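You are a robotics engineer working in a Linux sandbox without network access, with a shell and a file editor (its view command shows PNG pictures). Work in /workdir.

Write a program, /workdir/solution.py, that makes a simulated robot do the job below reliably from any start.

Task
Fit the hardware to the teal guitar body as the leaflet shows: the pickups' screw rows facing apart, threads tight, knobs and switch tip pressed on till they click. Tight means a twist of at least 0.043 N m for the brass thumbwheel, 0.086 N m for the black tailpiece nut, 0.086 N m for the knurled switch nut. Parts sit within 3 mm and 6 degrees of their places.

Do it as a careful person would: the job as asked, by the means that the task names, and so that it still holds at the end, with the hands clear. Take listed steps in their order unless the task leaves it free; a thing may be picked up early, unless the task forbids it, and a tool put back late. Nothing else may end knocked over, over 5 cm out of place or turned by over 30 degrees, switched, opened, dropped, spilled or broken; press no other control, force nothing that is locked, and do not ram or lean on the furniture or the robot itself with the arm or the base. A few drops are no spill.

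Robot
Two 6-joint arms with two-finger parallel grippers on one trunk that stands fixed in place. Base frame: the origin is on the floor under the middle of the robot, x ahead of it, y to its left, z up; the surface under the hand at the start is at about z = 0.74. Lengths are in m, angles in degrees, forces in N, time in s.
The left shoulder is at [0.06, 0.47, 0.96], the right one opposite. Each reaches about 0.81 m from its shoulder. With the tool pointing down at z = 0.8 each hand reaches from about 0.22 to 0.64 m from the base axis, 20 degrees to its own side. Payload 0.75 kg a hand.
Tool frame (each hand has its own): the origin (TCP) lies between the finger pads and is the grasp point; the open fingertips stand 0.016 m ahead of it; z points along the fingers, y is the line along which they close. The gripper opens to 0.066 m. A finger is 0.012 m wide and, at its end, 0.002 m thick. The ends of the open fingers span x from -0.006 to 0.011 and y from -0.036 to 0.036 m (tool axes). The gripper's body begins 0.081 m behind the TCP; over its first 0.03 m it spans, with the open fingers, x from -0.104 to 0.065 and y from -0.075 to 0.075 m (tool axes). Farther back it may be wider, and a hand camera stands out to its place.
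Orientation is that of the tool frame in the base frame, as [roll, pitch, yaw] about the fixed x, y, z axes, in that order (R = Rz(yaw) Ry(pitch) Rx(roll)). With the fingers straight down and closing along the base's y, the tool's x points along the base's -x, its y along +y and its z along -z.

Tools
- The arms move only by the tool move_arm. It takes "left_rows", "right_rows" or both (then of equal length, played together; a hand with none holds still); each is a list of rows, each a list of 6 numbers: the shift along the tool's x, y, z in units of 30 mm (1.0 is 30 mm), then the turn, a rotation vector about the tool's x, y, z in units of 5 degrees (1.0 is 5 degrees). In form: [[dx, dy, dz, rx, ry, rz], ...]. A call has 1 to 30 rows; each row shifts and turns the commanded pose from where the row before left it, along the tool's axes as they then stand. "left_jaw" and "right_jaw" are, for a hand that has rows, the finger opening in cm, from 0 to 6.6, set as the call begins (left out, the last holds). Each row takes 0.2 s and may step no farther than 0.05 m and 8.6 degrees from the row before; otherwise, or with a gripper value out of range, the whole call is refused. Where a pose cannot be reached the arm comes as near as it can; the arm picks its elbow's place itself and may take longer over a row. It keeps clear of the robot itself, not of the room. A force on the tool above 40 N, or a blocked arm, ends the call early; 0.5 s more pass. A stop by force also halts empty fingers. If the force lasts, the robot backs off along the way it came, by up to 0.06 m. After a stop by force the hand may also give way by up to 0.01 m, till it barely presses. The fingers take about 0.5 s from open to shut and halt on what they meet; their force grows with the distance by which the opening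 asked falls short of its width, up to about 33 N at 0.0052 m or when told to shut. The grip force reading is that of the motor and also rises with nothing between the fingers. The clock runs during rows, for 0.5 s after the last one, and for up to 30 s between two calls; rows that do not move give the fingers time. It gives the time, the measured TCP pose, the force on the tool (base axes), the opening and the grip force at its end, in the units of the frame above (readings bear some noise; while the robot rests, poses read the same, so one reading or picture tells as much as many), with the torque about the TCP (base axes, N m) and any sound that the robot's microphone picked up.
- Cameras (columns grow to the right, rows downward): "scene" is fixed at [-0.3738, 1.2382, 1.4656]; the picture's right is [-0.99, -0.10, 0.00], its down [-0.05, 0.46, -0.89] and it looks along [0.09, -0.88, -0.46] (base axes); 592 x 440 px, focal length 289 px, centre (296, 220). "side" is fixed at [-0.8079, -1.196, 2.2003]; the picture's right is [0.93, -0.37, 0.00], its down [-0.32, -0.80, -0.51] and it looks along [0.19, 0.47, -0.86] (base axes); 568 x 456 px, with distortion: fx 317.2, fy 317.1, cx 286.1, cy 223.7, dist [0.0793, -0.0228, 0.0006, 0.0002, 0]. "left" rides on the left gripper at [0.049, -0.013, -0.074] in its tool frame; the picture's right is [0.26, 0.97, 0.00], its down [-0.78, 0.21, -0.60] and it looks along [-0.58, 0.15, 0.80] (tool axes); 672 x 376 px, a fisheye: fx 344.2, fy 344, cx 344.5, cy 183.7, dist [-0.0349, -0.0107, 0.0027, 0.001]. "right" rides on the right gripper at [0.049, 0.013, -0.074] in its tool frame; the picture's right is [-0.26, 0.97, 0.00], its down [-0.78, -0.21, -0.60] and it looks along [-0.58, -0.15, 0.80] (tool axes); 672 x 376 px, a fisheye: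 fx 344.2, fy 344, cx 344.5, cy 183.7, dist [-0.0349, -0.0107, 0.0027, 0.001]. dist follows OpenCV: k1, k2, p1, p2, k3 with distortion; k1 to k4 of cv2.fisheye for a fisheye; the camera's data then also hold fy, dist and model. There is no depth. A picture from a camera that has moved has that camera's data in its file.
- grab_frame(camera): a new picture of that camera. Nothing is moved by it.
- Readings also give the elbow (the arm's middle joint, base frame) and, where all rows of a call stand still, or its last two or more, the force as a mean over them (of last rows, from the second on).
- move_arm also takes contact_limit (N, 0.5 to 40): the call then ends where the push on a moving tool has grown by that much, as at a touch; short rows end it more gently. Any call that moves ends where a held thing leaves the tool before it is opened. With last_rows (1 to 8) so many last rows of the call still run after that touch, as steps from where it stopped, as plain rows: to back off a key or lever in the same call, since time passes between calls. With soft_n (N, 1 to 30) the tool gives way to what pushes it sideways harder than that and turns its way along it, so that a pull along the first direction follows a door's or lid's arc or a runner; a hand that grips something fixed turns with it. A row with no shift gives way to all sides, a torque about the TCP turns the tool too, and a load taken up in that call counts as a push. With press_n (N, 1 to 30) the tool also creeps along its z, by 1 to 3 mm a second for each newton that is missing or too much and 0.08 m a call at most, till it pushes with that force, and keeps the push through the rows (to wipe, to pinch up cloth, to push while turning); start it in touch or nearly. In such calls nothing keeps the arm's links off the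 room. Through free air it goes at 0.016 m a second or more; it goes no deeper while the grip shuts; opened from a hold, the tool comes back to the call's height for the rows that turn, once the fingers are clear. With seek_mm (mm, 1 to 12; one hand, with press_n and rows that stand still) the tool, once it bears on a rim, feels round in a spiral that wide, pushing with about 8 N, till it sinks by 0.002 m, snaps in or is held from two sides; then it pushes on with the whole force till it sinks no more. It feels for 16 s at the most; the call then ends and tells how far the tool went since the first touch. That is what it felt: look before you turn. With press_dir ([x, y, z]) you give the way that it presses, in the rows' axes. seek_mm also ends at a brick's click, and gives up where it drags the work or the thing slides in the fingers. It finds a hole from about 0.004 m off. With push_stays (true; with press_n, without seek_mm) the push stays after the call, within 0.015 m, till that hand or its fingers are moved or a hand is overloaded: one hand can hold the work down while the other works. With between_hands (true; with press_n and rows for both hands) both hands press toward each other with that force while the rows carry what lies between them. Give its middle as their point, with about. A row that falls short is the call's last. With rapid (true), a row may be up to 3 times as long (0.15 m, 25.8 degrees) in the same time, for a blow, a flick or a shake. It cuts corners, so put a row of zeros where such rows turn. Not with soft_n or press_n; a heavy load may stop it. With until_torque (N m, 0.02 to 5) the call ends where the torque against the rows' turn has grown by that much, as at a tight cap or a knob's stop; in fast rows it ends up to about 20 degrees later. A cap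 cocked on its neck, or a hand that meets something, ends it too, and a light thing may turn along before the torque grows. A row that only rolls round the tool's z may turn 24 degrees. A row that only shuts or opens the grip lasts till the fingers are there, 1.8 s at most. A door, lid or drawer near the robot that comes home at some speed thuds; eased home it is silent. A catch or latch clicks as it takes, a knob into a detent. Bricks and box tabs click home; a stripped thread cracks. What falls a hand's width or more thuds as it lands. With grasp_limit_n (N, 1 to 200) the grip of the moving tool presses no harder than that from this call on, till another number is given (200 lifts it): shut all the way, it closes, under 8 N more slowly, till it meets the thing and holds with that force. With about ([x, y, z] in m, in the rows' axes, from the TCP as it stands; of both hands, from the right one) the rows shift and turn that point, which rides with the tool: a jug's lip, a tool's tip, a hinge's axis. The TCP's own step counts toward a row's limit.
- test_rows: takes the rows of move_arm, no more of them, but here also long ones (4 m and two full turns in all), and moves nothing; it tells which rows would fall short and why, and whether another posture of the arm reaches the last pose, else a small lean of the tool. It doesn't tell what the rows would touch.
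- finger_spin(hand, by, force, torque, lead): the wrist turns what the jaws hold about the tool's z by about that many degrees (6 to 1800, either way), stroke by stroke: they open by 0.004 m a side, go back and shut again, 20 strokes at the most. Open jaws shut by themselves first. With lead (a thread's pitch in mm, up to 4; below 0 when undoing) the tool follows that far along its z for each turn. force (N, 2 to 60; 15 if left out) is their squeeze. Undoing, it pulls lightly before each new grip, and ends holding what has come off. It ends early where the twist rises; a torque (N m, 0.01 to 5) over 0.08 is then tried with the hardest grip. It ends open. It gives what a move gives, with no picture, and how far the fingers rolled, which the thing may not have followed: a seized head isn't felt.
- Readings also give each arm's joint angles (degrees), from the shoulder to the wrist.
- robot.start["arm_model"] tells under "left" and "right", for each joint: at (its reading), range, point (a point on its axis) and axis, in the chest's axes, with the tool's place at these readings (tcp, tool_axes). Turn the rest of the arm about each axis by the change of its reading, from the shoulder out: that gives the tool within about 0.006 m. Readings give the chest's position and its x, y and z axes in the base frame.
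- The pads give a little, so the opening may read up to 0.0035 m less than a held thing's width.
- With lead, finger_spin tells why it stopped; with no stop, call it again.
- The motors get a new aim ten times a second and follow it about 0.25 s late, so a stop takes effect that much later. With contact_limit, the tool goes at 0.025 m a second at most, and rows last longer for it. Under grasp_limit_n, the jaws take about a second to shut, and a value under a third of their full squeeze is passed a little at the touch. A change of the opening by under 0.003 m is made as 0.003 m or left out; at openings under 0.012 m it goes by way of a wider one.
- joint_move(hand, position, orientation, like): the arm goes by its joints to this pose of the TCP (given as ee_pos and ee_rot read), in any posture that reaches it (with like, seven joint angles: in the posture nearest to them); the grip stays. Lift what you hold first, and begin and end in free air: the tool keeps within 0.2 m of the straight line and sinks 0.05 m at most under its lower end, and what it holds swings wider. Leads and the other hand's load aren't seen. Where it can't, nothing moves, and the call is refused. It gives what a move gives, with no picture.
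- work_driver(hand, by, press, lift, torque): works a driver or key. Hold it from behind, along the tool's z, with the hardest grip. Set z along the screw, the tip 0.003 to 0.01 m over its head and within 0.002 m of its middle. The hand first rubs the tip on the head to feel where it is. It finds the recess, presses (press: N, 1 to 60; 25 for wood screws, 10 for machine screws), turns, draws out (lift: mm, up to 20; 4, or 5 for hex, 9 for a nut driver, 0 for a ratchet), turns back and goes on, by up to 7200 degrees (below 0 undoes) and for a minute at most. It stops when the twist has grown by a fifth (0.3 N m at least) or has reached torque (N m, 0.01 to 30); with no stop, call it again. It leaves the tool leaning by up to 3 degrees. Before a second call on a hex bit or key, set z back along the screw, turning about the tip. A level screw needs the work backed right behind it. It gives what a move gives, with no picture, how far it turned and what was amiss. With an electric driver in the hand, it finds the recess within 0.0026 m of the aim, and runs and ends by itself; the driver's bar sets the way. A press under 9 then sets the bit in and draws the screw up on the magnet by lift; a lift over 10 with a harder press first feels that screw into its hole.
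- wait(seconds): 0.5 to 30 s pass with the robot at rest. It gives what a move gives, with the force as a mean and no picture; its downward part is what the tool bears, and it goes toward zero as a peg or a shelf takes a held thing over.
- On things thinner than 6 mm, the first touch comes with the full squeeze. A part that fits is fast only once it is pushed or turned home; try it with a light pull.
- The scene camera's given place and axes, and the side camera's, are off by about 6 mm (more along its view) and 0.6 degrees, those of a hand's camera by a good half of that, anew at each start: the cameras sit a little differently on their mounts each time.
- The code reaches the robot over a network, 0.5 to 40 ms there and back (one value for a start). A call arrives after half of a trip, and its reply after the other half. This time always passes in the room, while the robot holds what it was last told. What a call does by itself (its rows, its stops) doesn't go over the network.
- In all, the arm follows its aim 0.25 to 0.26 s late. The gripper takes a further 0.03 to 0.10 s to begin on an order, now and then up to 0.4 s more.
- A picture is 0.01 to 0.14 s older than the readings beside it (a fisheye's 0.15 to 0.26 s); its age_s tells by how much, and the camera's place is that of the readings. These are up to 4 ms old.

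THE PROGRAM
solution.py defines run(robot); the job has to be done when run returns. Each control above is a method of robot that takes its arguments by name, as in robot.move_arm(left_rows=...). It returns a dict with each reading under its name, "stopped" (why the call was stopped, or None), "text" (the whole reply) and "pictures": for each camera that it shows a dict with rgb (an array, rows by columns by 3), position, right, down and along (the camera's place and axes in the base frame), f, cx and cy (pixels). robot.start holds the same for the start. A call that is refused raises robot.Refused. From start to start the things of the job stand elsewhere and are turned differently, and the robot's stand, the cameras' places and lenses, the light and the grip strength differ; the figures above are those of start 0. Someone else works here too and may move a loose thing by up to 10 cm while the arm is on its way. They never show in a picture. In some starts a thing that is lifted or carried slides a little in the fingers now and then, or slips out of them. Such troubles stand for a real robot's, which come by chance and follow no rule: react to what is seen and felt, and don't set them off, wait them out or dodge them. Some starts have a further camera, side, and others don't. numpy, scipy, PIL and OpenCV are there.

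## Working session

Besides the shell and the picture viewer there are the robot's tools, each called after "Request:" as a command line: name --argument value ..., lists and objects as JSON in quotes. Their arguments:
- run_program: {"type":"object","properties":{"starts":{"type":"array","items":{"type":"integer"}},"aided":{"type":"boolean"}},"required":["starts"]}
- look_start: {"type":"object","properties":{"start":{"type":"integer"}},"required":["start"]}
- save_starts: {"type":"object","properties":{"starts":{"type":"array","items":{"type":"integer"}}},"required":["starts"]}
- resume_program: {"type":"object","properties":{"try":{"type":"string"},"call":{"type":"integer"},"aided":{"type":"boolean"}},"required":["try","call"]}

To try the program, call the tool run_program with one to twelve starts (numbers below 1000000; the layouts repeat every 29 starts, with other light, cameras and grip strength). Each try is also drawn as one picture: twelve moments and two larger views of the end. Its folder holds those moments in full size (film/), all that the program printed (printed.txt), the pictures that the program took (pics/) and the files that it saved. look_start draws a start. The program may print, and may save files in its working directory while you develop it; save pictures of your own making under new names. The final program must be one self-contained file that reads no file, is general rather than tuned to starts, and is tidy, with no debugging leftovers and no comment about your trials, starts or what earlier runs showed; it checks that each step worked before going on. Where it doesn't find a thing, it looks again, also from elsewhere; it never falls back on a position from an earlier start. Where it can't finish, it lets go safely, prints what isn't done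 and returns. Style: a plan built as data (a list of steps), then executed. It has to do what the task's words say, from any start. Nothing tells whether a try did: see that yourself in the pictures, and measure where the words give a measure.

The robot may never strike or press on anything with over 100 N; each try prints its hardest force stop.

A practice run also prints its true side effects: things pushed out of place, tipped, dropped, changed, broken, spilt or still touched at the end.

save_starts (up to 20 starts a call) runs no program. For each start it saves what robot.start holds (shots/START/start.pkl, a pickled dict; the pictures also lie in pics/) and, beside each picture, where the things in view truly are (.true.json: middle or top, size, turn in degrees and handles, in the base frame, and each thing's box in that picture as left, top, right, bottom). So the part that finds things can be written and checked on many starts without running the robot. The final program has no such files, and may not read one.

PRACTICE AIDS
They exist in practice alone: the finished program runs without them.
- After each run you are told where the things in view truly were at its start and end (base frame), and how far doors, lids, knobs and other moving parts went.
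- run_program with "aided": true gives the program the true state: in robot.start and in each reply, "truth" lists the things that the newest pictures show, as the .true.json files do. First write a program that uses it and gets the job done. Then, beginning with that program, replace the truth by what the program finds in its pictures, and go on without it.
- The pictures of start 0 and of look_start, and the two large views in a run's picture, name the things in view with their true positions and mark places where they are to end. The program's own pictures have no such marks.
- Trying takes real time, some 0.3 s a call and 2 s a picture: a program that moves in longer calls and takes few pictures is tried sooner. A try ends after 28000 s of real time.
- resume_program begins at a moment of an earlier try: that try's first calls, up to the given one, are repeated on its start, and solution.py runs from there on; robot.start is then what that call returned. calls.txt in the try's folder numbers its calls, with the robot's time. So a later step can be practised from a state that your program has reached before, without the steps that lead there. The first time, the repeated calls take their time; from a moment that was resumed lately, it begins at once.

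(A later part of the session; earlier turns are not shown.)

```bash
cd /workdir; cat dev/src/j_fit.py dev/src/k_plan.py
```

```text
# ---------------------------------------------------------------- fitting

def seated(found, place, allowance=0.0):
    """Whether a part seen at one pose sits at another, or by no more than an allowance above it."""
    x, y, z, _, _, angle = offset(place, found)
    return np.hypot(x, y) < 2.2 and z < 2.5 + allowance and tilt(found) < 4 and abs(angle) < 4


class Fitter(Handler):
    """Carries out the steps of the plan."""

    def insert(self, arm, thing, place, step):
        """Lowers a held part into its place as far as it slides; where it lands on a rim, feels about and then looks again."""
        deep = max(step.entry - 4, step.floor)
        for attempt in range(3):
            seen = self.hover(arm, thing, place, step.entry + 14, step.host)
            if not seen or arm.solve(self.holding_at(thing, place, step.entry))[1] > REACH + 6:
                raise Trouble(f"the {thing.kind.name} lies badly in the fingers")
            arm.move(self.holding_at(thing, place, step.entry + 6), step=6)
            arm.settle(self.holding_at(thing, place, step.entry + 2), across=0.4, height=1.0, tries=6)
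            log('    over', offset(self.body @ place, arm.tool @ thing.held), state(arm))  # dev
            arm.settle(self.holding_at(thing, place, deep), across=1.5, height=1.0, tries=2)
            log('    in', offset(self.body @ place, arm.tool @ thing.held), state(arm))  # dev
            self.check_grip(arm, thing)
            if self.height(arm, thing, place) > (step.entry + deep) / 2:
                self.look(arm)  # dev
                if not arm.send([arm.aim] * 2, press_n=4, seek_mm=2 + attempt, press_dir=(-arm.tool[2, :3]).tolist()):
                    arm.anchor()
                log('    seek', offset(self.body @ place, arm.tool @ thing.held), state(arm))  # dev
                self.check_grip(arm, thing)
            arm.settle(self.holding_at(thing, place, step.floor - 0.5), across=2.5, height=1.0, tries=2)
            log('    down', offset(self.body @ place, arm.tool @ thing.held), state(arm))  # dev
            arm.anchor()
            self.check_grip(arm, thing)
            if self.height(arm, thing, place) < step.floor + min(4, (step.entry - step.floor) * 0.6):
                return
        raise Trouble(f"the {thing.kind.name} would not go into its place")

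    def over(self, arm, thing):
        """The most upright pose in which the tool reaches around a round part."""
        heading = bearing(thing.pose[:3, 3] - arm.shoulder) - bearing(thing.pose[:2, 0])
        leaning = np.array([thing.pose @ pinch(thing.kind, heading, lean, axial=True) for lean in range(0, 41, 2)])
        return leaning[np.isfinite(arm.effort(leaning)).argmax()]

    def strokes(self, arm, thing):
        """Where the hand stands to turn a part on its thread, and between which angles its last joint can then roll."""
        kind, relief, tool = thing.kind, self.relief(thing), self.over(arm, thing)
        angles = np.arange(-156, 157, 3) * -arm.side
        tools = np.array([tool @ turn(z=arm.side * (angle - arm.solve(tool)[0][5])) for angle in angles])
        clear = np.minimum(*(relief.clearance(tools, kind.width + spare, thing.pose[2, 3] + 1) for spare in (0, 8))) > 0
        runs = ndimage.label(clear & (abs(tools[:, 2, 1]) < 0.14))[0]
        if not runs.any():
            raise Hopeless(f"there is no room to turn the {kind.name}")
        run = runs == np.bincount(runs)[1:].argmax() + 1
        centre = shift(*-3 * tools[run, :3, 0].mean(0)) @ tools[run][-1]
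        return centre, angles[run][-1], angles[run][0]

    def screw(self, arm, thing, step):
        """Turns a part down its thread, stroke by stroke, until the twist has risen in three strokes running."""
        kind = thing.kind
        centre, start, end = self.strokes(arm, thing)
        log('    strokes', start, end, 'lean %.0f' % (180 - tilt(centre)))  # dev
        above = centre @ shift(z=kind.grip - kind.height - step.floor - 4)
        arm.move(above, jaw=kind.width + 9)
        arm.settle(above, across=1.2, height=3, tries=2)
        arm.settle(centre, across=1.0, height=1.0)
        turned, firm = 0, 0
        while firm < 3:
            if turned > 2 * step.thread:
                raise Trouble(f"the {kind.name} did not get tight")
            arm.settle(centre, across=1.5, height=1.4, tries=5)
            if np.linalg.norm(arm.miss(centre)) > 3.5:
                raise Trouble(f"the fingers did not get around the {kind.name}")
            slow = firm or turned + abs(end - start) > 0.8 * step.thread
            stopped = arm.roll(end, 4, 8 if slow else 20, jaw=0, until_torque=1.25 * step.torque, free=False)
            stroke = abs(arm.joints[5] - start)
            turned += stroke
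            log('    stroke', round(turned), 'T' * bool(stopped), -arm.miss(centre), arm.torques()[5].round(2), state(arm))  # dev
            self.check_grip(arm, thing)
            firm = (firm + 1 if stroke < 40 else 1) if stopped and "torque" in stopped else 0
            arm.roll(start if firm < 3 else arm.aim[5], 2, jaw=kind.width + 8)
        self.back_off(arm, thing)

    def press(self, arm):
        """Pushes down harder and harder until something clicks; tells whether it did."""
        heard = arm.clicks
        for force in (9, 12, 14, 16, 18, 20):
            arm.bear(force, 3)
            log('    press', force, apply(inverse(self.body), arm.tool[:3, 3]), state(arm))  # dev
            if arm.clicks > heard or arm.push > 31:
                break
        arm.bear(0)
        return arm.clicks > heard

    def thumb(self, arm, thing, step):
        """Presses on the top of a part with shut fingers until it clicks."""
        axes = self.over(arm, thing)[:3, :3]
        lowest = 3.5 - 3.5 * np.clip(axes[2, 0] / 0.15, -1, 1)
        tool = pose(apply(thing.pose, [0, 0, thing.kind.height]), axes) @ shift(-lowest, 0, -FINGERTIP)
        arm.travel(raised(tool, 16), jaw=0, rest=2)
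        arm.settle(raised(tool, step.floor + 3), across=0.8, height=1.0)
        arm.settle(tool, across=2, height=1.0, tries=2)
        thing.clicked = self.press(arm)
        arm.move(raised(arm.tool, 10), step=5)
        if not thing.clicked:
            raise Trouble(f"the {thing.kind.name} did not click")

    def examine(self, arm, thing, step):
        """Looks at a part's place from one side and then from another; yields the views so far."""
        point, views = thing.pose[:3, 3], []
        tools = [tool for tool in (vantage(arm, point, 135, heading) for heading in (0, 70, -70)) if tool is not None]
        close = np.linalg.norm(arm.tool[:3, 3] - point) < 60
        first = arm.within_reach(arm.tool @ shift(x=15, z=-45)) if close else tools[0]
        for tool in (first, min(tools, key=lambda tool: tool[:3, 0] @ first[:3, 0])):
            arm.travel(tool, jaw=OPEN, rest=1)
            picture, body = self.look(arm), self.body
            self.locate_body(picture, thing.pose[:3, 3], step.host)
            for earlier, _, _ in views:
                earlier.camera = self.body @ inverse(body) @ earlier.camera
            views.append((*self.view_of(picture, thing), thing.kind.edges))
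            yield views

    def review(self, arm, thing, step):
        """Checks that a part lies in its place; where the pictures are not clear, a felt twist or a click is proof enough."""
        kind = thing.kind
        for views in self.examine(arm, thing, step):
            found = fit(views, thing.pose, (1, 1, 3, 2, 2, 1.5) if kind.period else (1, 1, 3, 1, 1, 0.1), (12, 8, 5, 3, 2))
            note('released', views[-1][0], kind, thing.pose, found)  # dev
            if found.quality > 0.45 and seated(found.pose, thing.pose):
                x, y, _, _, _, angle = offset(thing.pose, found.pose)
                if kind in (RING, PANEL):
                    thing.pose = thing.pose @ shift(x, y) @ turn(z=angle)
                return
        if found.quality > 0.6 or not (step.torque or thing.clicked):
            raise Trouble(f"the {kind.name} does not sit in its place")

    def relocate(self, thing, step):
        """Looks where a part is after a mishap: in or on its place, or anywhere else."""
        kind, seat = thing.kind, self.seat_of(step)
        if apart(thing.pose, self.body @ seat) < 20 and not kind.upright:
            last = inverse(self.body) @ thing.pose
            place = nearest_alike(kind, seat, last)
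            thing.pose, thing.aboard = self.body @ place, True
            arm = self.nearer_arm(thing.pose[:3, 3])
            self.take_turn(arm)
            *_, views = self.examine(arm, thing, step)
            guesses = [raised(place, height) for height in (0, step.floor, step.entry)] + [last]
            guesses += [raised(place, step.entry / 2) @ turn(x=angle) for angle in (-12, 12) if kind.period]
            fits = [fit(views, self.body @ guess, (3, 3, 4, 6, 6, 4 if kind.period else 0.1), (16, 12, 8, 5, 3, 2)) for guess in guesses]
            found = max(fits, key=lambda each: each.matched)
            note('relocated', views[-1][0], kind, thing.pose, found)  # dev
            if found.quality > 0.5:
                thing.started = seated(found.pose, thing.pose, step.floor if step.torque or step.push and not thing.clicked else 0)
                if not thing.started:
                    thing.pose, thing.clicked = found.pose, False
                return thing
        self.things.remove(thing)
        likely = [thing.pose] if thing.source is None else [thing.pose, self.body @ thing.source]
        return self.find(step.kind, [place[:3, 3] for place in likely])

    def seat_of(self, step):
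        if step.host is None:
            return step.seat
        return inverse(self.body) @ next(thing for thing in self.things if thing.kind is step.host and thing.fitted).pose @ step.seat

    def fit_part(self, thing, step):
        if not thing.started:
            arm, place = self.bring(thing, self.seat_of(step), step)
            self.insert(arm, thing, place, step)
            self.let_go(arm, thing, place)
            self.back_off(arm, thing, step.floor)
        if step.torque:
            self.screw(self.busy, thing, step)
        if step.push and not thing.clicked:
            self.thumb(self.busy, thing, step)
        if step.torque or not thing.started:
            self.review(self.busy, thing, step)
        thing.fitted = True

    def carry_out(self, step):
        """Fits the next part, starting over where something goes wrong."""
        loose = [thing for thing in self.things if thing.kind.name == step.kind.name and not thing.fitted]
        thing = min(loose, key=lambda thing: thing.pose[0, 3]) if loose else None
        for attempt in range(7):
            try:
                if thing is None or thing not in self.things:
                    thing = self.find(step.kind)
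                elif attempt:
                    thing = self.relocate(thing, step)
                return self.fit_part(thing, step)
            except Trouble as trouble:
                print(f"{step.title}: {trouble}")
                log('TROUBLE', trouble, state(self.busy))  # dev
                self.free_hand(thing)
        raise Hopeless(f"the {step.kind.name} could not be fitted")


# ---------------------------------------------------------------- the plan

@dataclass
class Step:
    title: str
    kind: Kind
    seat: np.ndarray        # where the part ends, in the frame of the body or of its host
    entry: float            # height over the seat at which it starts to enter
    floor: float = 0.0      # height over the seat at which the fingers let go of it or start to press
    torque: float = 0.0     # the twist that counts as tight, N m
    thread: float = 0.0     # about how far it turns until then
    push: bool = False      # to be pressed on until it clicks
    host: Kind = None

    @property
    def care(self):
        return 6 if self.torque else 2.5 if self.push else 1.5


PLAN = [
    Step("bridge pickup", PICKUP, CAVITIES[0] @ turn(z=180) @ shift(z=-12), 12),
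    Step("neck pickup", PICKUP, CAVITIES[1] @ shift(z=-12), 12),
    *(Step(f"pickup ring {n}", RING, at, 12) for n, at in enumerate(CAVITIES, 1)),
    *(Step(f"thumbwheel {n}", WHEEL, at @ shift(z=1.8), 19.5, 5.2, torque=0.043, thread=2200) for n, at in enumerate(POSTS, 1)),
    Step("bridge", BRIDGE, shift(-58, 0, 9.8), 12.5),
    Step("tailpiece", TAILPIECE, shift(-108, 0, 1.5), 17),
    *(Step(f"tailpiece nut {n}", CAP_NUT, at @ shift(z=9), 9, 6, torque=0.086, thread=2250) for n, at in enumerate(STUDS, 1)),
    Step("output jack", JACK, JACK_HOLE @ shift(z=-14), 14, 4),
    Step("control panel", PANEL, SLOT @ turn(z=90) @ shift(z=-15.5), 15.5, 3),
    *(Step(f"knob {n}", KNOB, shift(*at, 21), 10, 3, push=True, host=PANEL) for n, at in enumerate(SHAFTS, 1)),
    Step("pickguard", GUARD, shift(93.6, -80.3, 6.7) @ turn(z=-90), 8.5),
    Step("switch plate", PLATE, SWITCH, 10.5, 1),
    Step("switch nut", SWITCH_NUT, SWITCH @ shift(z=2), 8.7, 6, torque=0.086, thread=2100),
    Step("switch tip", TIP, SWITCH @ shift(z=15), 7, 1.6, push=True),
]


def run(robot):
    fitter, remaining = Fitter(robot), list(PLAN)
    try:
        fitter.calibrate()
        fitter.take_stock([step.kind for step in PLAN])
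        while remaining:
            fitter.carry_out(remaining[0])
            remaining.pop(0)
    except (Trouble, Hopeless) as reason:
        print(f"Stopped: {reason}.")
    with contextlib.suppress(Trouble):
        fitter.free_hand()
        fitter.busy.park()
    print("Not done: " + ", ".join(step.title for step in remaining) if remaining else "All the hardware is fitted.")
```

```bash
cd /workdir; cat dev/src/c_vision.py dev/src/d_body.py
```

```text
# ---------------------------------------------------------------- pictures

def finger_edges(gap):
    """The three straight edges of each fingertip that stand against the background."""
    lines = []
    for side in (-1, 1):
        mirror = np.array([1, side, 1])
        for start, way, first, last in (((8.3, 0.05, 16.0), (-1, -0.01, -0.04), 1.5, 8.5),
                                        ((-1.35, -0.05, 15.6), (-0.37, 0.10, -1), 2, 30),
                                        ((8.3, 1.94, 16.0), (0.21, 0.43, -1), 1.5, 22)):
            points = (start + np.outer(np.linspace(first, last, 14), way) + [0, gap / 2, 0]) * mirror
            sense = side * (1 if way[0] > 0 else -1)
            lines.append(np.c_[points, np.tile(way * mirror * sense, (14, 1))])
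    return np.vstack(lines)


def finger_screens(gap):
    """Convex solids that hide what the fingers hide from their camera."""
    tip = [(8.3, 0, 16), (8.3, 2, 16), (-1.4, 0, 16), (-23, 6, -47), (-33, 73, -46), (9, 6, -26), (17, 25, -31)]
    root = [(13, 6, -24), (5, 30, -22), (15, 6, -34), (27, 29, -46), (-7, 12, -60), (22, 26, -68), (-26, 6, -48),
            (-18, 34, -50), (-20, 10, -76), (-24, 50, -84)]
    return [(np.array(solid) + [0, gap / 2, 0]) * [1, side, 1] for solid in (tip, root) for side in (-1, 1)]


def outline_of(corners, eye, spacing):
    """Points and directions along the silhouette of a convex solid seen from eye."""
    ahead = unit(corners.mean(0) - eye)
    across = unit(np.cross(ahead, np.eye(3)[abs(ahead).argmin()]))
    rays = corners - eye
    flat = rays @ np.c_[across, np.cross(ahead, across)] / np.maximum(rays @ ahead, 1e-3)[:, None]
    order = cv2.convexHull((flat * 1000).astype(np.float32), returnPoints=False)[:, 0]
    order = np.r_[order, order[0]]
    lengths = np.r_[0, np.cumsum(np.linalg.norm(np.diff(flat[order], axis=0), axis=1) + 1e-9)]
    count = int(np.clip(lengths[-1] / spacing, 12, 400))
    along = (np.arange(count) + 0.5) / count * lengths[-1]
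    piece = np.searchsorted(lengths, along) - 1
    first, way = corners[order[piece]], np.diff(corners[order], axis=0)[piece]
    share = (along - lengths[piece]) / np.diff(lengths)[piece]
    return np.c_[first + way * share[:, None], unit(way)]


class Picture:
    """A frame of a hand camera, with the pose of the hand that took it."""

    def __init__(self, arm, frame):
        self.arm, self.joints, self.reading, self.gap = arm, arm.joints, arm.reading, arm.gap
        self.focal = np.array([frame["f"], frame["fy"]])
        self.centre = np.array([frame["cx"], frame["cy"]])
        self.distortion = np.r_[frame["dist"][::-1], 1.0]
        self.rgb = cv2.GaussianBlur(np.asarray(frame["rgb"], np.float32), (0, 0), 0.6)
        self.layers = {}
        self.place()

    def place(self):
        """Takes over the arm's present calibration."""
        self.tool = self.arm.correct(self.joints, self.reading)
        self.camera = self.tool @ self.arm.mount
        rows, columns = np.indices(self.rgb.shape[:2])
        self.hidden = (np.hypot(columns - self.centre[0], rows - self.centre[1]) > 345).astype(np.uint8)
        for solid in finger_screens(self.gap):
            self.cover(self.hidden, apply(self.tool, solid), 2)

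    def project(self, points):
        local = (points - self.camera[:3, 3]) @ self.camera[:3, :3]
        radius = np.hypot(local[..., 0], local[..., 1]) + 1e-9
        angle = np.minimum(np.arctan2(radius, local[..., 2]), 1.5)
        scale = angle * np.polyval(self.distortion, angle ** 2) / radius
        return self.centre + self.focal * local[..., :2] * scale[..., None]

    def cover(self, mask, corners, margin):
        """Paints the silhouette of a convex solid into a mask."""
        polygon = self.project(outline_of(corners, self.camera[:3, 3], 0.012)[:, :3])
        polygon = [np.round(polygon * 8).astype(np.int32)]
        cv2.fillPoly(mask, polygon, 1, shift=3)
        if margin:
            cv2.polylines(mask, polygon, True, 1, 2 * margin, shift=3)

    def screened(self, solids, margin=2):
        """The mask of hidden pixels, with some convex solids added."""
        mask = self.hidden.copy()
        for corners in solids:
            if (unit(corners - self.camera[:3, 3]) @ self.camera[:3, 2]).max() > 0.5:
                self.cover(mask, corners, margin)
        return mask

    def layer(self, name):
        if name not in self.layers:
            self.layers[name] = LOOKS[name](self.rgb * self.arm.tint).astype(np.float32)
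            if name == "gold":
                glare = ramp(self.rgb[..., :2].min(2), 225, 245) * ramp(self.rgb[..., 2] / (self.rgb[..., 1] + 1), 0.92, 0.82)
                self.layers[name] = np.maximum(self.layers[name], glare)
        return self.layers[name]


def sample(image, pixels, outside=0.0):
    pixels = np.asarray(pixels, np.float32)
    return cv2.remap(image, pixels[..., 0], pixels[..., 1], cv2.INTER_LINEAR, borderValue=outside)


def ramp(value, low, high):
    return np.clip((value - low) / (high - low), 0, 1)


def neutral(rgb):
    return ramp((rgb.min(2) + 4) / (rgb.max(2) + 4), 0.6, 0.8)


def golden(rgb):
    red, green, blue = rgb.transpose(2, 0, 1) + 4
    sheen = ramp(abs(green / red - 1), 0.14, 0.08) * ramp(blue / green, 0.85, 0.78) * ramp(green, 100, 140)
    return np.maximum(ramp(blue / green, 0.68, 0.52) * ramp(red, 49, 89), sheen)


# How much each pixel looks like a material; colours are scaled so that the table reads as WOOD.
WOOD = np.array([190.0, 149.0, 105.0])
LOOKS = {
    "finger": lambda rgb: -np.log(rgb.max(2) + 20) / 1.2,
    "bare": lambda rgb: (rgb @ [1, -0.5, -0.5]) / 70,
    "pale": lambda rgb: neutral(rgb) * ramp(rgb.max(2), 50, 95),
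    "chrome": lambda rgb: LOOKS["pale"](rgb),
    "black": lambda rgb: np.maximum(ramp(rgb.max(2), 80, 45), neutral(rgb) * ramp(rgb.max(2), 160, 110)),
    "gold": golden,
    "bright": lambda rgb: np.log(rgb.min(2) + 20) / 0.7,
    "mixed": lambda rgb: np.max([LOOKS[name](rgb) for name in ("pale", "black", "gold")], axis=0),
}
PLAIN = {"any": 0.7, "chrome": 0.7}     # the share of the edges that show on mirroring parts


def find_edges(picture, look, edges, span, hidden):
    """Looks across model edges (world points and directions) for the step from the material to its surroundings.

    Returns which were in view, how clear each step is, its distance in pixels and the pixels per millimetre of each point.
    """
    points = edges[:, :3]
    pixels = picture.project(points)
    slope = (picture.project(points[:, None] + 0.05 * np.eye(3)) - pixels[:, None]) / 0.05
    way = unit(np.einsum("ni,nij->nj", edges[:, 3:], slope))
    normal = np.c_[way[:, 1], -way[:, 0]]
    steps = np.arange(-span - 3, span + 3.01, 0.5)
    grid = pixels[:, None] + steps[:, None] * normal[:, None]
    covered = sample(hidden, grid, 1) > 0
    if look == "any":
        fall = np.linalg.norm(ndimage.gaussian_filter1d(np.log(sample(picture.rgb, grid) + 20), 2.0, axis=1, order=1), axis=2) * 9
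    else:
        fall = -ndimage.gaussian_filter1d(sample(picture.layer(look), grid), 2.0, axis=1, order=1) * 6.5
    fall[ndimage.maximum_filter1d(covered, 7, axis=1)] = 0
    score = np.minimum(fall, 0.7 + 0.1 * fall) * np.exp(-0.5 * (steps / (span + 1)) ** 2)
    best, each = score[:, 6:-6].argmax(1) + 6, np.arange(len(points))
    clarity = fall[each, best]
    change = ndimage.gaussian_filter1d(sample(picture.rgb, grid), 1.2, axis=1, order=1)
    change = np.einsum("nkc,nc->nk", change, change[each, best])
    for _ in range(3):
        best = best + np.argmax([change[each, best + k] for k in (-1, 0, 1)], axis=0) - 1
    before, peak, after = (change[each, best + k] for k in (-1, 0, 1))
    distance = steps[best] + np.clip(0.25 * (before - after) / np.minimum(before - 2 * peak + after, -1e-9), -0.5, 0.5)
    visible = ~covered[:, len(steps) // 2 - 3:len(steps) // 2 + 4].any(1)
    return visible, clarity, distance, np.einsum("nij,nj->ni", slope, normal)


@dataclass
class Fit:
    pose: np.ndarray
    seen: int
    matched: int
    weight: np.ndarray

    @property
    def quality(self):
        return min(self.matched / max(self.seen, 12), 1)


def fit(views, guess, doubt, spans=(8, 5, 3, 2, 2), axes=None):
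    """Moves a model until its edges lie on those in the pictures; the edges may all stand out a little, as under glare.

    views lists (picture, mask of hidden pixels, function that gives the edges); doubt is the prior spread along and about axes.
    """
    anchor = guess if axes is None else pose(guess[:3, 3], axes[:3, :3])
    prior, moved, result = np.diag(1 / np.square([*doubt, 0.3])), np.zeros(7), Fit(guess, 0, 0, np.zeros((6, 6)))
    for span in spans:
        frame, rows, gaps, seen = anchor @ nudge(moved[:6]), [np.zeros((0, 7))], [np.zeros(0)], 0
        for picture, hidden, edges_of in views:
            for look, edges in edges_of(result.pose, picture):
                if len(edges):
                    visible, clarity, distance, pull = find_edges(picture, look, edges, span, hidden)
                    good = visible & (clarity > 0.2)
                    pull, lever = pull[good] @ frame[:3, :3], apply(inverse(frame), edges[good, :3])
                    rows.append(np.c_[pull, np.radians(np.cross(lever, pull)), np.ones(len(pull))])
                    gaps.append(distance[good])
                    seen += visible.sum() * PLAIN.get(look, 1)
        rows, gaps, step = np.vstack(rows), np.concatenate(gaps), np.zeros(7)
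        for scale in np.geomspace(span / 1.5, max(span / 8, 0.4), 6):
            trust = 1 / (1 + ((rows @ step - gaps) / scale) ** 2) / max(scale, 0.7) ** 2
            weight = rows.T @ (rows * trust[:, None])
            step = np.linalg.solve(weight + prior + np.diag([0] * 6 + [50 * (span > 3)]), rows.T @ (trust * gaps) - prior @ moved)
        moved[:6] = offset(anchor, frame @ nudge(step[:6]))
        matched = int((abs(rows @ step - gaps) < 1.0).sum())
        result = Fit(anchor @ nudge(moved[:6]) @ inverse(anchor) @ guess, int(seen), matched, weight[:6, :6])
    return result


def carried(where, edges):
    return np.c_[apply(where, edges[:, :3]), edges[:, 3:] @ where[:3, :3].T]


def measure_mount(arm, pictures):
    """Finds how the camera sits on the hand from where the fingers appear."""
    for picture in pictures:
        picture.place()
    found = []
    for picture in pictures:
        clear = np.zeros_like(picture.hidden)
        edges = finger_edges(picture.gap)
        found.append(fit([(picture, clear, lambda where, _: [("finger", carried(where, edges))])], picture.tool,
                         (3, 3, 3, 0.3, 0.3, 0.3), (26, 22, 14, 8, 5, 3, 2)))
    good = [offset(picture.tool, f.pose) for picture, f in zip(pictures, found) if f.quality > 0.6]
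    if good:
        arm.mount = inverse(nudge(np.median(good, axis=0))) @ arm.mount
    return len(good)


# ---------------------------------------------------------------- the guitar body
# Its frame lies in the top face, x toward the neck, y toward the switch.

TOP = TABLE + 47
BODY_OUTLINE = np.array([
    (-204, 0), (-203, -30), (-198, -62), (-188, -98), (-172, -127), (-150, -147), (-120, -160), (-88, -163), (-55, -157),
    (-25, -143), (0, -130), (25, -118), (52, -113), (80, -118), (110, -126), (135, -127), (160, -122), (178, -110),
    (186, -95), (184, -84), (173, -73), (159, -63), (154, -52), (158, -41), (170, -35), (190, -34), (202, -29), (205, 0),
    (204, 29), (188, 35), (175, 44), (171, 54), (178, 67), (193, 78), (205, 87), (209, 100), (202, 117), (185, 128),
    (160, 131), (135, 128), (110, 121), (82, 111), (55, 106), (28, 111), (0, 125), (-28, 140), (-58, 153), (-88, 158),
    (-118, 154), (-145, 143), (-168, 123), (-185, 97), (-196, 65), (-202, 35)], float)


def rounded(length, width, radius, pieces=6):
    """Corners of a rectangle with rounded corners, counter-clockwise."""
    corners = []
    for quarter, signs in enumerate(((1, 1), (-1, 1), (-1, -1), (1, -1))):
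        angles = np.radians(np.linspace(0, 90, pieces + 1) + 90 * quarter)
        corners.append((np.array([length, width]) / 2 - radius) * signs + radius * np.c_[np.cos(angles), np.sin(angles)])
    return np.vstack(corners)


def disc(diameter):
    angles = np.radians(np.arange(0, 360, 10))
    return diameter / 2 * np.c_[np.cos(angles), np.sin(angles)]


def prism(polygon, low, high):
    return np.vstack([np.c_[polygon, np.full(len(polygon), z)] for z in (low, high)])


def lathe(*profile):
    return np.vstack([np.c_[disc(diameter), np.full(36, z)] for diameter, z in profile])


def rim(polygon, z=0.0, spacing=2.5, hole=False):
    """Edge points and directions around a flat polygon whose material lies inside, or outside for a hole."""
    loop = np.vstack([polygon, polygon[:1]])[::1 if hole else -1]
    lengths = np.r_[0, np.cumsum(np.linalg.norm(np.diff(loop, axis=0), axis=1) + 1e-9)]
    along = np.linspace(0, lengths[-1], max(10, int(lengths[-1] / spacing)), endpoint=False)
    behind, ahead = (np.c_[np.interp(along + d, lengths, loop[:, 0], period=lengths[-1]),
                           np.interp(along + d, lengths, loop[:, 1], period=lengths[-1]), np.full(len(along), z)] for d in (-0.2, 0.2))
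    return np.c_[(behind + ahead) / 2, unit(ahead - behind)]


ARM_REST = rounded(260, 90, 1) + [-90, 140]
CAVITIES = (shift(-5, 0), shift(88, 0))
POSTS = (shift(-58, 37), shift(-58, -37))
STUDS = (shift(-108, 41), shift(-108, -41))
JACK_HOLE = shift(-168.1, -30)
SLOT = shift(-83.1, -106.05) @ turn(z=8)
SWITCH = shift(150, 94)
STANDOFFS = (shift(54.5, -77.8), shift(130.1, -93.9), shift(112, -62.7))
POCKET = rim(rounded(100, 55.9, 5.6) + [175.05, 0], spacing=4)
NARROW_OPENINGS = [carried(JACK_HOLE, rim(disc(17.5))), carried(SLOT, rim(rounded(139.8, 25.5, 12.75), spacing=4))]
LANDMARKS = NARROW_OPENINGS + [
    *(carried(at, rim(rounded(39.3, 71.3, 2.8), spacing=4)) for at in CAVITIES),
    *(carried(at, rim(disc(12.2), 1.0)) for at in POSTS),
    *(carried(at, rim(disc(14.1), 1.1)) for at in STUDS),
    POCKET[POCKET[:, 0] < 190],
]


def plan_view(picture, image, frame, half, pitch, outside=0.0):
    """The picture laid flat on the xy plane of a frame."""
    x, y = np.meshgrid(*(np.arange(-h, h + 0.1, pitch) for h in half))
    points = apply(frame, np.stack([x, y, 0 * x], -1))
    return sample(image, picture.project(points), outside), np.linalg.norm(points - picture.camera[:3, 3], axis=-1)


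def match_body(picture, guess, slide, turns, heights=(0,)):
    """Rough pose of the body: slides a drawing of its top face over the teal in the picture."""
    pitch, half = 3.0, np.array([225, 180])
    drawing = np.zeros((2 * half[::-1] / pitch + 1).astype(int), np.float32)
    for polygon, value in [(BODY_OUTLINE, 1)] + [(mark[:, :2], 0) for mark in LANDMARKS]:
        cv2.fillPoly(drawing, [np.round((polygon + half) / pitch * 8).astype(np.int32)], value, shift=3)
    drawing = cv2.GaussianBlur(drawing, (0, 0), 0.8) - cv2.GaussianBlur(drawing, (0, 0), 5)
    teal = -np.clip(picture.layer("bare") * 3 + 0.5, -1, 1) * (1 - picture.hidden)
    best = (-np.inf, guess)
    for angle, height in itertools.product(turns, heights):
        frame = guess @ turn(z=angle) @ shift(z=height)
        flat, distance = plan_view(picture, teal, frame, half + slide, pitch)
        flat *= np.minimum(200 / distance, 1.5) ** 2
        _, score, _, cell = cv2.minMaxLoc(cv2.matchTemplate(flat, drawing, cv2.TM_CCORR))
        if score > best[0]:
            best = (score, frame @ shift(*(np.array(cell) * pitch - slide)))
    return best[1]


def body_edges(where, picture):
    edges = carried(where, np.vstack(LANDMARKS))
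    return [("bare", edges[np.linalg.norm(edges[:, :3] - picture.camera[:3, 3], axis=1) < 320])]


def calibrate(sightings, body):
    """Joint offsets of the arms and the body's pose, from where each picture shows the body."""
    arms = list(dict.fromkeys(picture.arm for picture, _, _ in sightings))
    doubt = np.tile([0.8, 0.3, 0.3, 2.5, 2.5, 2.5, 1.5, 1.5, 1.5], len(arms))

    def misfit(x):
        for arm, values in zip(arms, x[3:].reshape(-1, 9)):
            arm.zero, arm.base = values[:6].copy(), values[6:].copy()
        where = shift(x[0], x[1], TOP) @ turn(z=x[2])
        errors = [root @ offset(picture.arm.correct(picture.joints, picture.reading) @ picture.arm.mount @ seen, where)
                  for picture, seen, root in sightings]
        return np.r_[np.concatenate(errors), x[3:] / doubt]

    start = np.r_[body[:2, 3], bearing(body[:2, 0]), np.concatenate([np.r_[arm.zero, arm.base] for arm in arms])]
    x = least_squares(misfit, start, loss="soft_l1", f_scale=2.0, max_nfev=15).x
    errors = misfit(x)[:6 * len(sightings)].reshape(-1, 6)
    return shift(x[0], x[1], TOP) @ turn(z=x[2]), np.sqrt((errors ** 2).mean(1))


def sight_body(picture, guess):
    """The body's pose in the camera's frame, with the weights that go with it; None if it is not clear."""
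    found = fit([(picture, picture.hidden, body_edges)], guess, (12, 12, 12, 4, 4, 4), (14, 10, 6, 4, 3, 2))
    if found.matched < 50 or found.quality < 0.6:
        return None
    relative = inverse(picture.camera) @ found.pose
    hand = inverse(found.pose) @ picture.tool
    jitter = np.eye(6)
    jitter[:3, 3:] = np.radians(np.cross(hand[:3, 3], np.eye(3))).T
    spread = np.linalg.inv(found.weight + 1e-3 * np.eye(6)) + jitter @ np.diag([0.15] * 3 + [0.06] * 3) ** 2 @ jitter.T
    return picture, relative, np.linalg.inv(np.linalg.cholesky(spread))
```

```bash
cd /workdir; cat dev/src/e_parts.py dev/src/f_search.py
```

```text
# ---------------------------------------------------------------- the parts
# A part's frame lies in the middle of its underside; the fingers close along its x.

def softened(polygon, reach):
    share = np.linspace(0, 1, 5)[:, None]
    return np.vstack([b + reach * (unit(a - b) * (1 - share) ** 2 + unit(c - b) * share ** 2)
                      for a, b, c in zip(np.roll(polygon, 1, 0), polygon, np.roll(polygon, -1, 0))])


def bores(diameter, z, centres=((0, 0),)):
    return np.vstack([rim(disc(diameter) + centre, z, 1.2, hole=True) for centre in centres])


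def ears(diameter, distance, z):
    arc = rim(disc(diameter), z, 1.2)
    return np.vstack([carried(turn(z=angle) @ shift(y=distance), arc[arc[:, 1] > -3]) for angle in (0, 180)])


@dataclass(eq=False)
class Kind:
    name: str
    colour: str         # the look of the part as a whole
    features: list      # (look, edges) or (look, corners of a convex solid)
    solids: list        # convex solids that make up the part
    width: float        # between the pads
    grip: float         # height of the fingertips over the underside
    period: float = 0   # turn after which it is the same again; 0 if it is round
    holds: tuple = (0,)     # where along y it may be held
    face: np.ndarray = None     # corners of what shows its colour from above, if not its first feature
    hollow: np.ndarray = None   # outline of a wide opening through it
    upright: tuple = None   # for a part on its side: its kind when it stands, and that kind's frame in this one

    def __post_init__(self):
        self.face = self.features[0][1][:, :3] if self.face is None else self.face

    def edges(self, where, picture):
        return [(look, carried(where, shape) if shape.shape[1] == 6 else outline_of(apply(where, shape), picture.camera[:3, 3], 0.008))
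                for look, shape in self.features]

    @property
    def corners(self):
        return np.vstack(self.solids)

    @property
    def height(self):
        return self.corners[:, 2].max()

    @property
    def radius(self):
        return np.hypot(*self.corners[:, :2].T).max()


RAILS = 8.0     # the height of the strips of wood that the thin parts lie on
SCREWS = [(9.5, 10.4 * k) for k in np.arange(6) - 2.5]
SHAFTS = [(0, 38.0 * k) for k in np.arange(4) - 1.5]
GUARD_OUTLINE = softened(np.array([(-29.5, -63.9), (10.5, -54.4), (22.6, 6.3), (26.4, 56.8), (3.9, 57.4), (-29.5, 44.3)]), 6) + [3, 0]
GUARD_HOLES = [(-2.5, -39.1), (13.6, 36.5)]
KNOB_SHAPE = lathe((19, 0), (19, 14), (17, 16.3), (12, 18.2), (3, 19))
TIP_SHAPE = lathe((9.9, 0), (11.4, 5), (11.4, 13.7), (6.6, 17.9))

PICKUP = Kind("pickup", "pale", [("pale", rim(rounded(36.6, 68.6, 3.2), 23.4, 2)), ("bright", bores(5.9, 23.5, SCREWS))],
              [prism(rounded(38, 70, 4), 0, 24)], 38, 15, 360, (0, -10, 10))
RING = Kind("pickup ring", "pale", [("bright", rim(rounded(49.4, 81.3, 4.2), 8, 2)), ("bright", rim(rounded(38.8, 70.8, 2), 8, 2, hole=True))],
            [prism(rounded(49.4, 81.3, 4.2), 0, 8)], 49.4, 2.5, 180, (0, -10, 10), hollow=rounded(38.8, 70.8, 2))
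BRIDGE = Kind("bridge", "mixed", [("pale", ears(13.4, 37, 10.5)), ("bright", bores(5.1, 10.5, [(0, -37), (0, 37)]))],
              [prism(rounded(13.6, 87.6, 6.8), 0, 10.5), prism(rounded(6, 62, 1), 10, 14)], 12.6, 3, 180, (0, -10, 10))
TAILPIECE = Kind("tailpiece", "pale", [("pale", ears(18.4, 41, 7.5)), ("bright", bores(6.7, 7.5, [(0, -41), (0, 41)]))],
                 [prism(rounded(19, 101, 9.5), 0, 7.5), prism(rounded(15, 61, 1), 7, 14)], 16, 3, 180, (0, -10, 10))
PANEL = Kind("control panel", "pale", [("bright", rim(rounded(34, 158, 17, 12), 18, 3))]
             + [("gold", lathe((5.8, 22), (5.8, 31), (4.8, 31.5)) + [*at, 0]) for at in SHAFTS],
             [prism(rounded(34, 158, 17), 15, 18), prism(rounded(22, 136, 11), 0, 15)]
             + [lathe((10, 18), (6, 31.5)) + [*at, 0] for at in SHAFTS], 34, 13, 180, (0, -19, 19, -38, 38))
JACK = Kind("output jack", "pale", [("pale", rim(disc(30), 16.3, 1.5)), ("pale", rim(disc(14.2), 25.5, 1.2)), ("bright", bores(6.1, 25.5))],
            [lathe((30, 14), (30, 16.3)), lathe((15, 0), (15, 25.5))], 30, 11)
WHEEL = Kind("thumbwheel", "gold", [("gold", lathe((20.4, 3.3), (20.4, 8))), ("any", rim(disc(20.6), 8, 1.5)), ("gold", bores(4.8, 8))],
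             [lathe((21, 0), (21, 8))], 20.6, 2.5)
CAP_NUT = Kind("tailpiece nut", "black", [("black", lathe((17.8, 0), (17.8, 11.5), (13.5, 13.5)))], [lathe((18, 0), (18, 13.5))], 17.8, 5)
KNOB = Kind("knob", "pale", [("chrome", lathe((18.4, 14.5), (17, 16.3), (12, 18.2), (3, 19))), ("any", KNOB_SHAPE)], [KNOB_SHAPE], 19, 5,
            face=lathe((16.6, 14.5), (13, 17.6)))
GUARD = Kind("pickguard", "black", [("black", prism(GUARD_OUTLINE, 0, 3)), ("bright", bores(5.2, 3, GUARD_HOLES))],
             [prism(GUARD_OUTLINE, 0, 3)], 53, -1, 360, (14,))
PLATE = Kind("switch plate", "pale", [("bright", rim(disc(33.7), 2, 1.5)), ("bright", bores(12.9, 2))], [lathe((34, 0), (34, 2))], 33.7, 0, hollow=disc(12.9))
SWITCH_NUT = Kind("switch nut", "pale", [("any", lathe((18.6, 0), (18.6, 7))), ("any", bores(12.2, 7))], [lathe((19, 0), (19, 7))], 18.6, 2,
                  face=lathe((18.2, 7)), hollow=disc(12.2))
TIP = Kind("switch tip", "gold", [("gold", TIP_SHAPE)], [TIP_SHAPE], 11.6, 7)
RAIL = Kind("rail", "bare", [], [prism(rounded(10, 90, 1), 0, RAILS)], 10, 0, 180, face=prism(rounded(10, 90, 1), 0, RAILS))
LEAFLET = Kind("leaflet", "pale", [("pale", rim(rounded(14, 422, 1) + [7, 0]))],
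               [prism(rounded(200 - x, 428, 1, 1) + [96 + x / 2, 0], 0, 16 + 1.85 * x) for x in range(0, 150, 10)], 14, 0, 360)


def on_its_side(kind):
    frame = shift(z=kind.radius) @ turn(x=90) @ shift(z=-kind.height / 2)
    features = [(look, apply(frame, shape)) for look, shape in kind.features if shape.shape[1] == 3]
    return Kind(kind.name, kind.colour, features, [apply(frame, solid) for solid in kind.solids], kind.width, 1, 360, upright=(kind, frame))


LYING_TIP = on_its_side(TIP)
ATTITUDES = {TIP: (LYING_TIP, TIP)}


@dataclass(eq=False)
class Thing:
    kind: Kind
    pose: np.ndarray
    aboard: bool = False    # on the guitar body
    started: bool = False   # on its thread or shaft
    clicked: bool = False
    fitted: bool = False
    held: np.ndarray = None     # its pose in the frame of the tool that holds it
    source: np.ndarray = None   # where it was last picked up, in the body's frame

    @property
    def solids(self):
        return [apply(self.pose, solid) for solid in self.kind.solids]


# ---------------------------------------------------------------- finding parts

def mosaic(views, look, frame, half, pitch):
    """A plan of the xy plane of a frame, from the pictures that see each spot best."""
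    total, weights = 0.0, 1e-9
    for picture, hidden in views:
        flat, distance = plan_view(picture, np.dstack([picture.layer(look), 1 - hidden.astype(np.float32)]), frame, half, pitch)
        weight = (flat[..., 1] > 0.99) * ((picture.camera[2, 3] - frame[2, 3]) / distance) ** 4 * (200 / distance) ** 2 * (distance < 420)
        total, weights = total + weight * flat[..., 0], weights + weight
    return (total / weights).astype(np.float32)


def stencils(kind, angles, pitch):
    """For each turn of a part, weights that add up its face and take away its surroundings."""
    outline = kind.face[:, :2]
    size = 2 * int((np.hypot(*outline.T).max() + 8) / pitch) + 1

    def depth_in(polygon):
        fine = np.zeros((3 * size, 3 * size), np.uint8)
        cv2.fillPoly(fine, [cv2.convexHull(np.round(3 * (polygon / pitch + size // 2) + 1).astype(np.int32))], 1)
        return (ndimage.distance_transform_edt(fine) - ndimage.distance_transform_edt(1 - fine)) * pitch / 3

    depth = depth_in(outline)
    face, band = depth > 0, (depth < -2) & (depth > -6)
    band = band / band.sum() * (1 if kind is LEAFLET else 1.5)
    if kind.hollow is not None:
        depth = depth_in(kind.hollow)
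        face, band = face & (depth < 0), 0.7 * band + 0.4 * (depth > 1.5) / (depth > 1.5).sum()
    fine, middle = (9 * (face / face.sum() - band)).astype(np.float32), (1.5 * size - 0.5,) * 2
    return [cv2.resize(cv2.warpAffine(fine, cv2.getRotationMatrix2D(middle, -angle, 1), fine.shape), (size, size),
                       interpolation=cv2.INTER_AREA) for angle in angles]


def likely_places(views, kind, centre, half, free=None, angles=None, count=7):
    """Where on a level surface, within half of centre, the pictures look most like a part: (score, pose), best first."""
    pitch = np.clip(kind.radius / 16, 1.5, 3)
    frame = shift(*centre) @ shift(z=(kind.face[:, 2].min() + kind.face[:, 2].max()) / 2)
    wide = np.ceil((np.array(half) + min(kind.radius, 90) + 8) / pitch) * pitch
    plan = mosaic(views, kind.colour, frame, wide, pitch)
    if angles is None:
        angles = np.linspace(0, kind.period, int(kind.period * max(kind.radius, 20) / 320), endpoint=False) if kind.period else [0]
    scores = np.array([cv2.filter2D(plan, -1, stencil, borderType=cv2.BORDER_CONSTANT) for stencil in stencils(kind, angles, pitch)])
    spots = np.indices(plan.shape).transpose(1, 2, 0)[..., ::-1] * pitch - wide
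    best, found = scores.max(0) * (abs(spots) <= half).all(-1), []
    if free:
        best *= free(spots + centre[:2])
    for _ in range(count):
        _, score, _, (column, row) = cv2.minMaxLoc(best)
        if score < 0.12:
            break
        found.append((score, shift(*centre) @ shift(*spots[row, column]) @ turn(z=angles[scores[:, row, column].argmax()])))
        cv2.circle(best, (column, row), int(max(kind.width, 0.8 * kind.radius) / pitch), 0, -1)
    return found


def best_view(views, kind, place):
    """The picture that shows most of a part, and largest."""
    def merit(view):
        picture, hidden = view
        clear = 1 - sample(hidden, picture.project(apply(place, kind.corners))[None], 1).mean()
        way = picture.camera[:3, 3] - place[:3, 3]
        return clear ** 3 * way[2] / (way @ way)
    return max(views, key=merit)


def fit_lying(view, kind, guess, spans=(8, 5, 3, 2)):
    """Fits a part that lies about: either way round if its ends differ, and aslant if it will not fit level."""
    guesses = [guess, guess @ turn(z=180)] if kind.period == 360 else [guess]
    spin = 6 if kind.period else 0.1
    best = max((fit([(*view, kind.edges)], start, (5, 5, 1, 0.3, 0.3, spin), spans, np.eye(4)) for start in guesses), key=lambda f: f.matched)
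    if kind.height < 4 and best.quality < 0.85:
        for angle in range(0, 360, 60):
            start = raised(best.pose, 5) @ turn(z=angle) @ turn(x=14) @ turn(z=-angle)
            slanted = fit([(*view, kind.edges)], start, (5, 5, 3, 10, 10, spin), (12, 8, 5, 3, 2, 2), np.eye(4))
            if slanted.quality > best.quality + 0.08:
                best = slanted
    return best


def fit_held(picture, kind, guess):
    """Fits a part that the fingers hold; where it does not fit, it may have slid or swivelled between them."""
    swivel = 8 if kind.height < 4 else 1.5 if kind.period else 0.4
    views, spin = [(picture, picture.hidden, kind.edges)], 0.6 if kind.period else 0.1
    best = fit(views, guess, (1.5, 0.3, 0.6, 0.3, swivel, spin), (10, 6, 4, 3, 2), picture.tool)
    if best.quality < 0.7:
        pivot = picture.tool @ shift(3, 0, 12)
        for slide, angle in itertools.product((0, -4, 4, -9, 9), (0, -15, 15)):
            start = pivot @ shift(x=slide) @ turn(y=angle) @ inverse(pivot) @ guess
            slid = fit(views, start, (3, 0.5, 3, 1.5, 8, 5 * spin), (16, 10, 6, 4, 3, 2), picture.tool)
            if slid.matched > 1.15 * best.matched + 3:
                best = slid
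    return best
```

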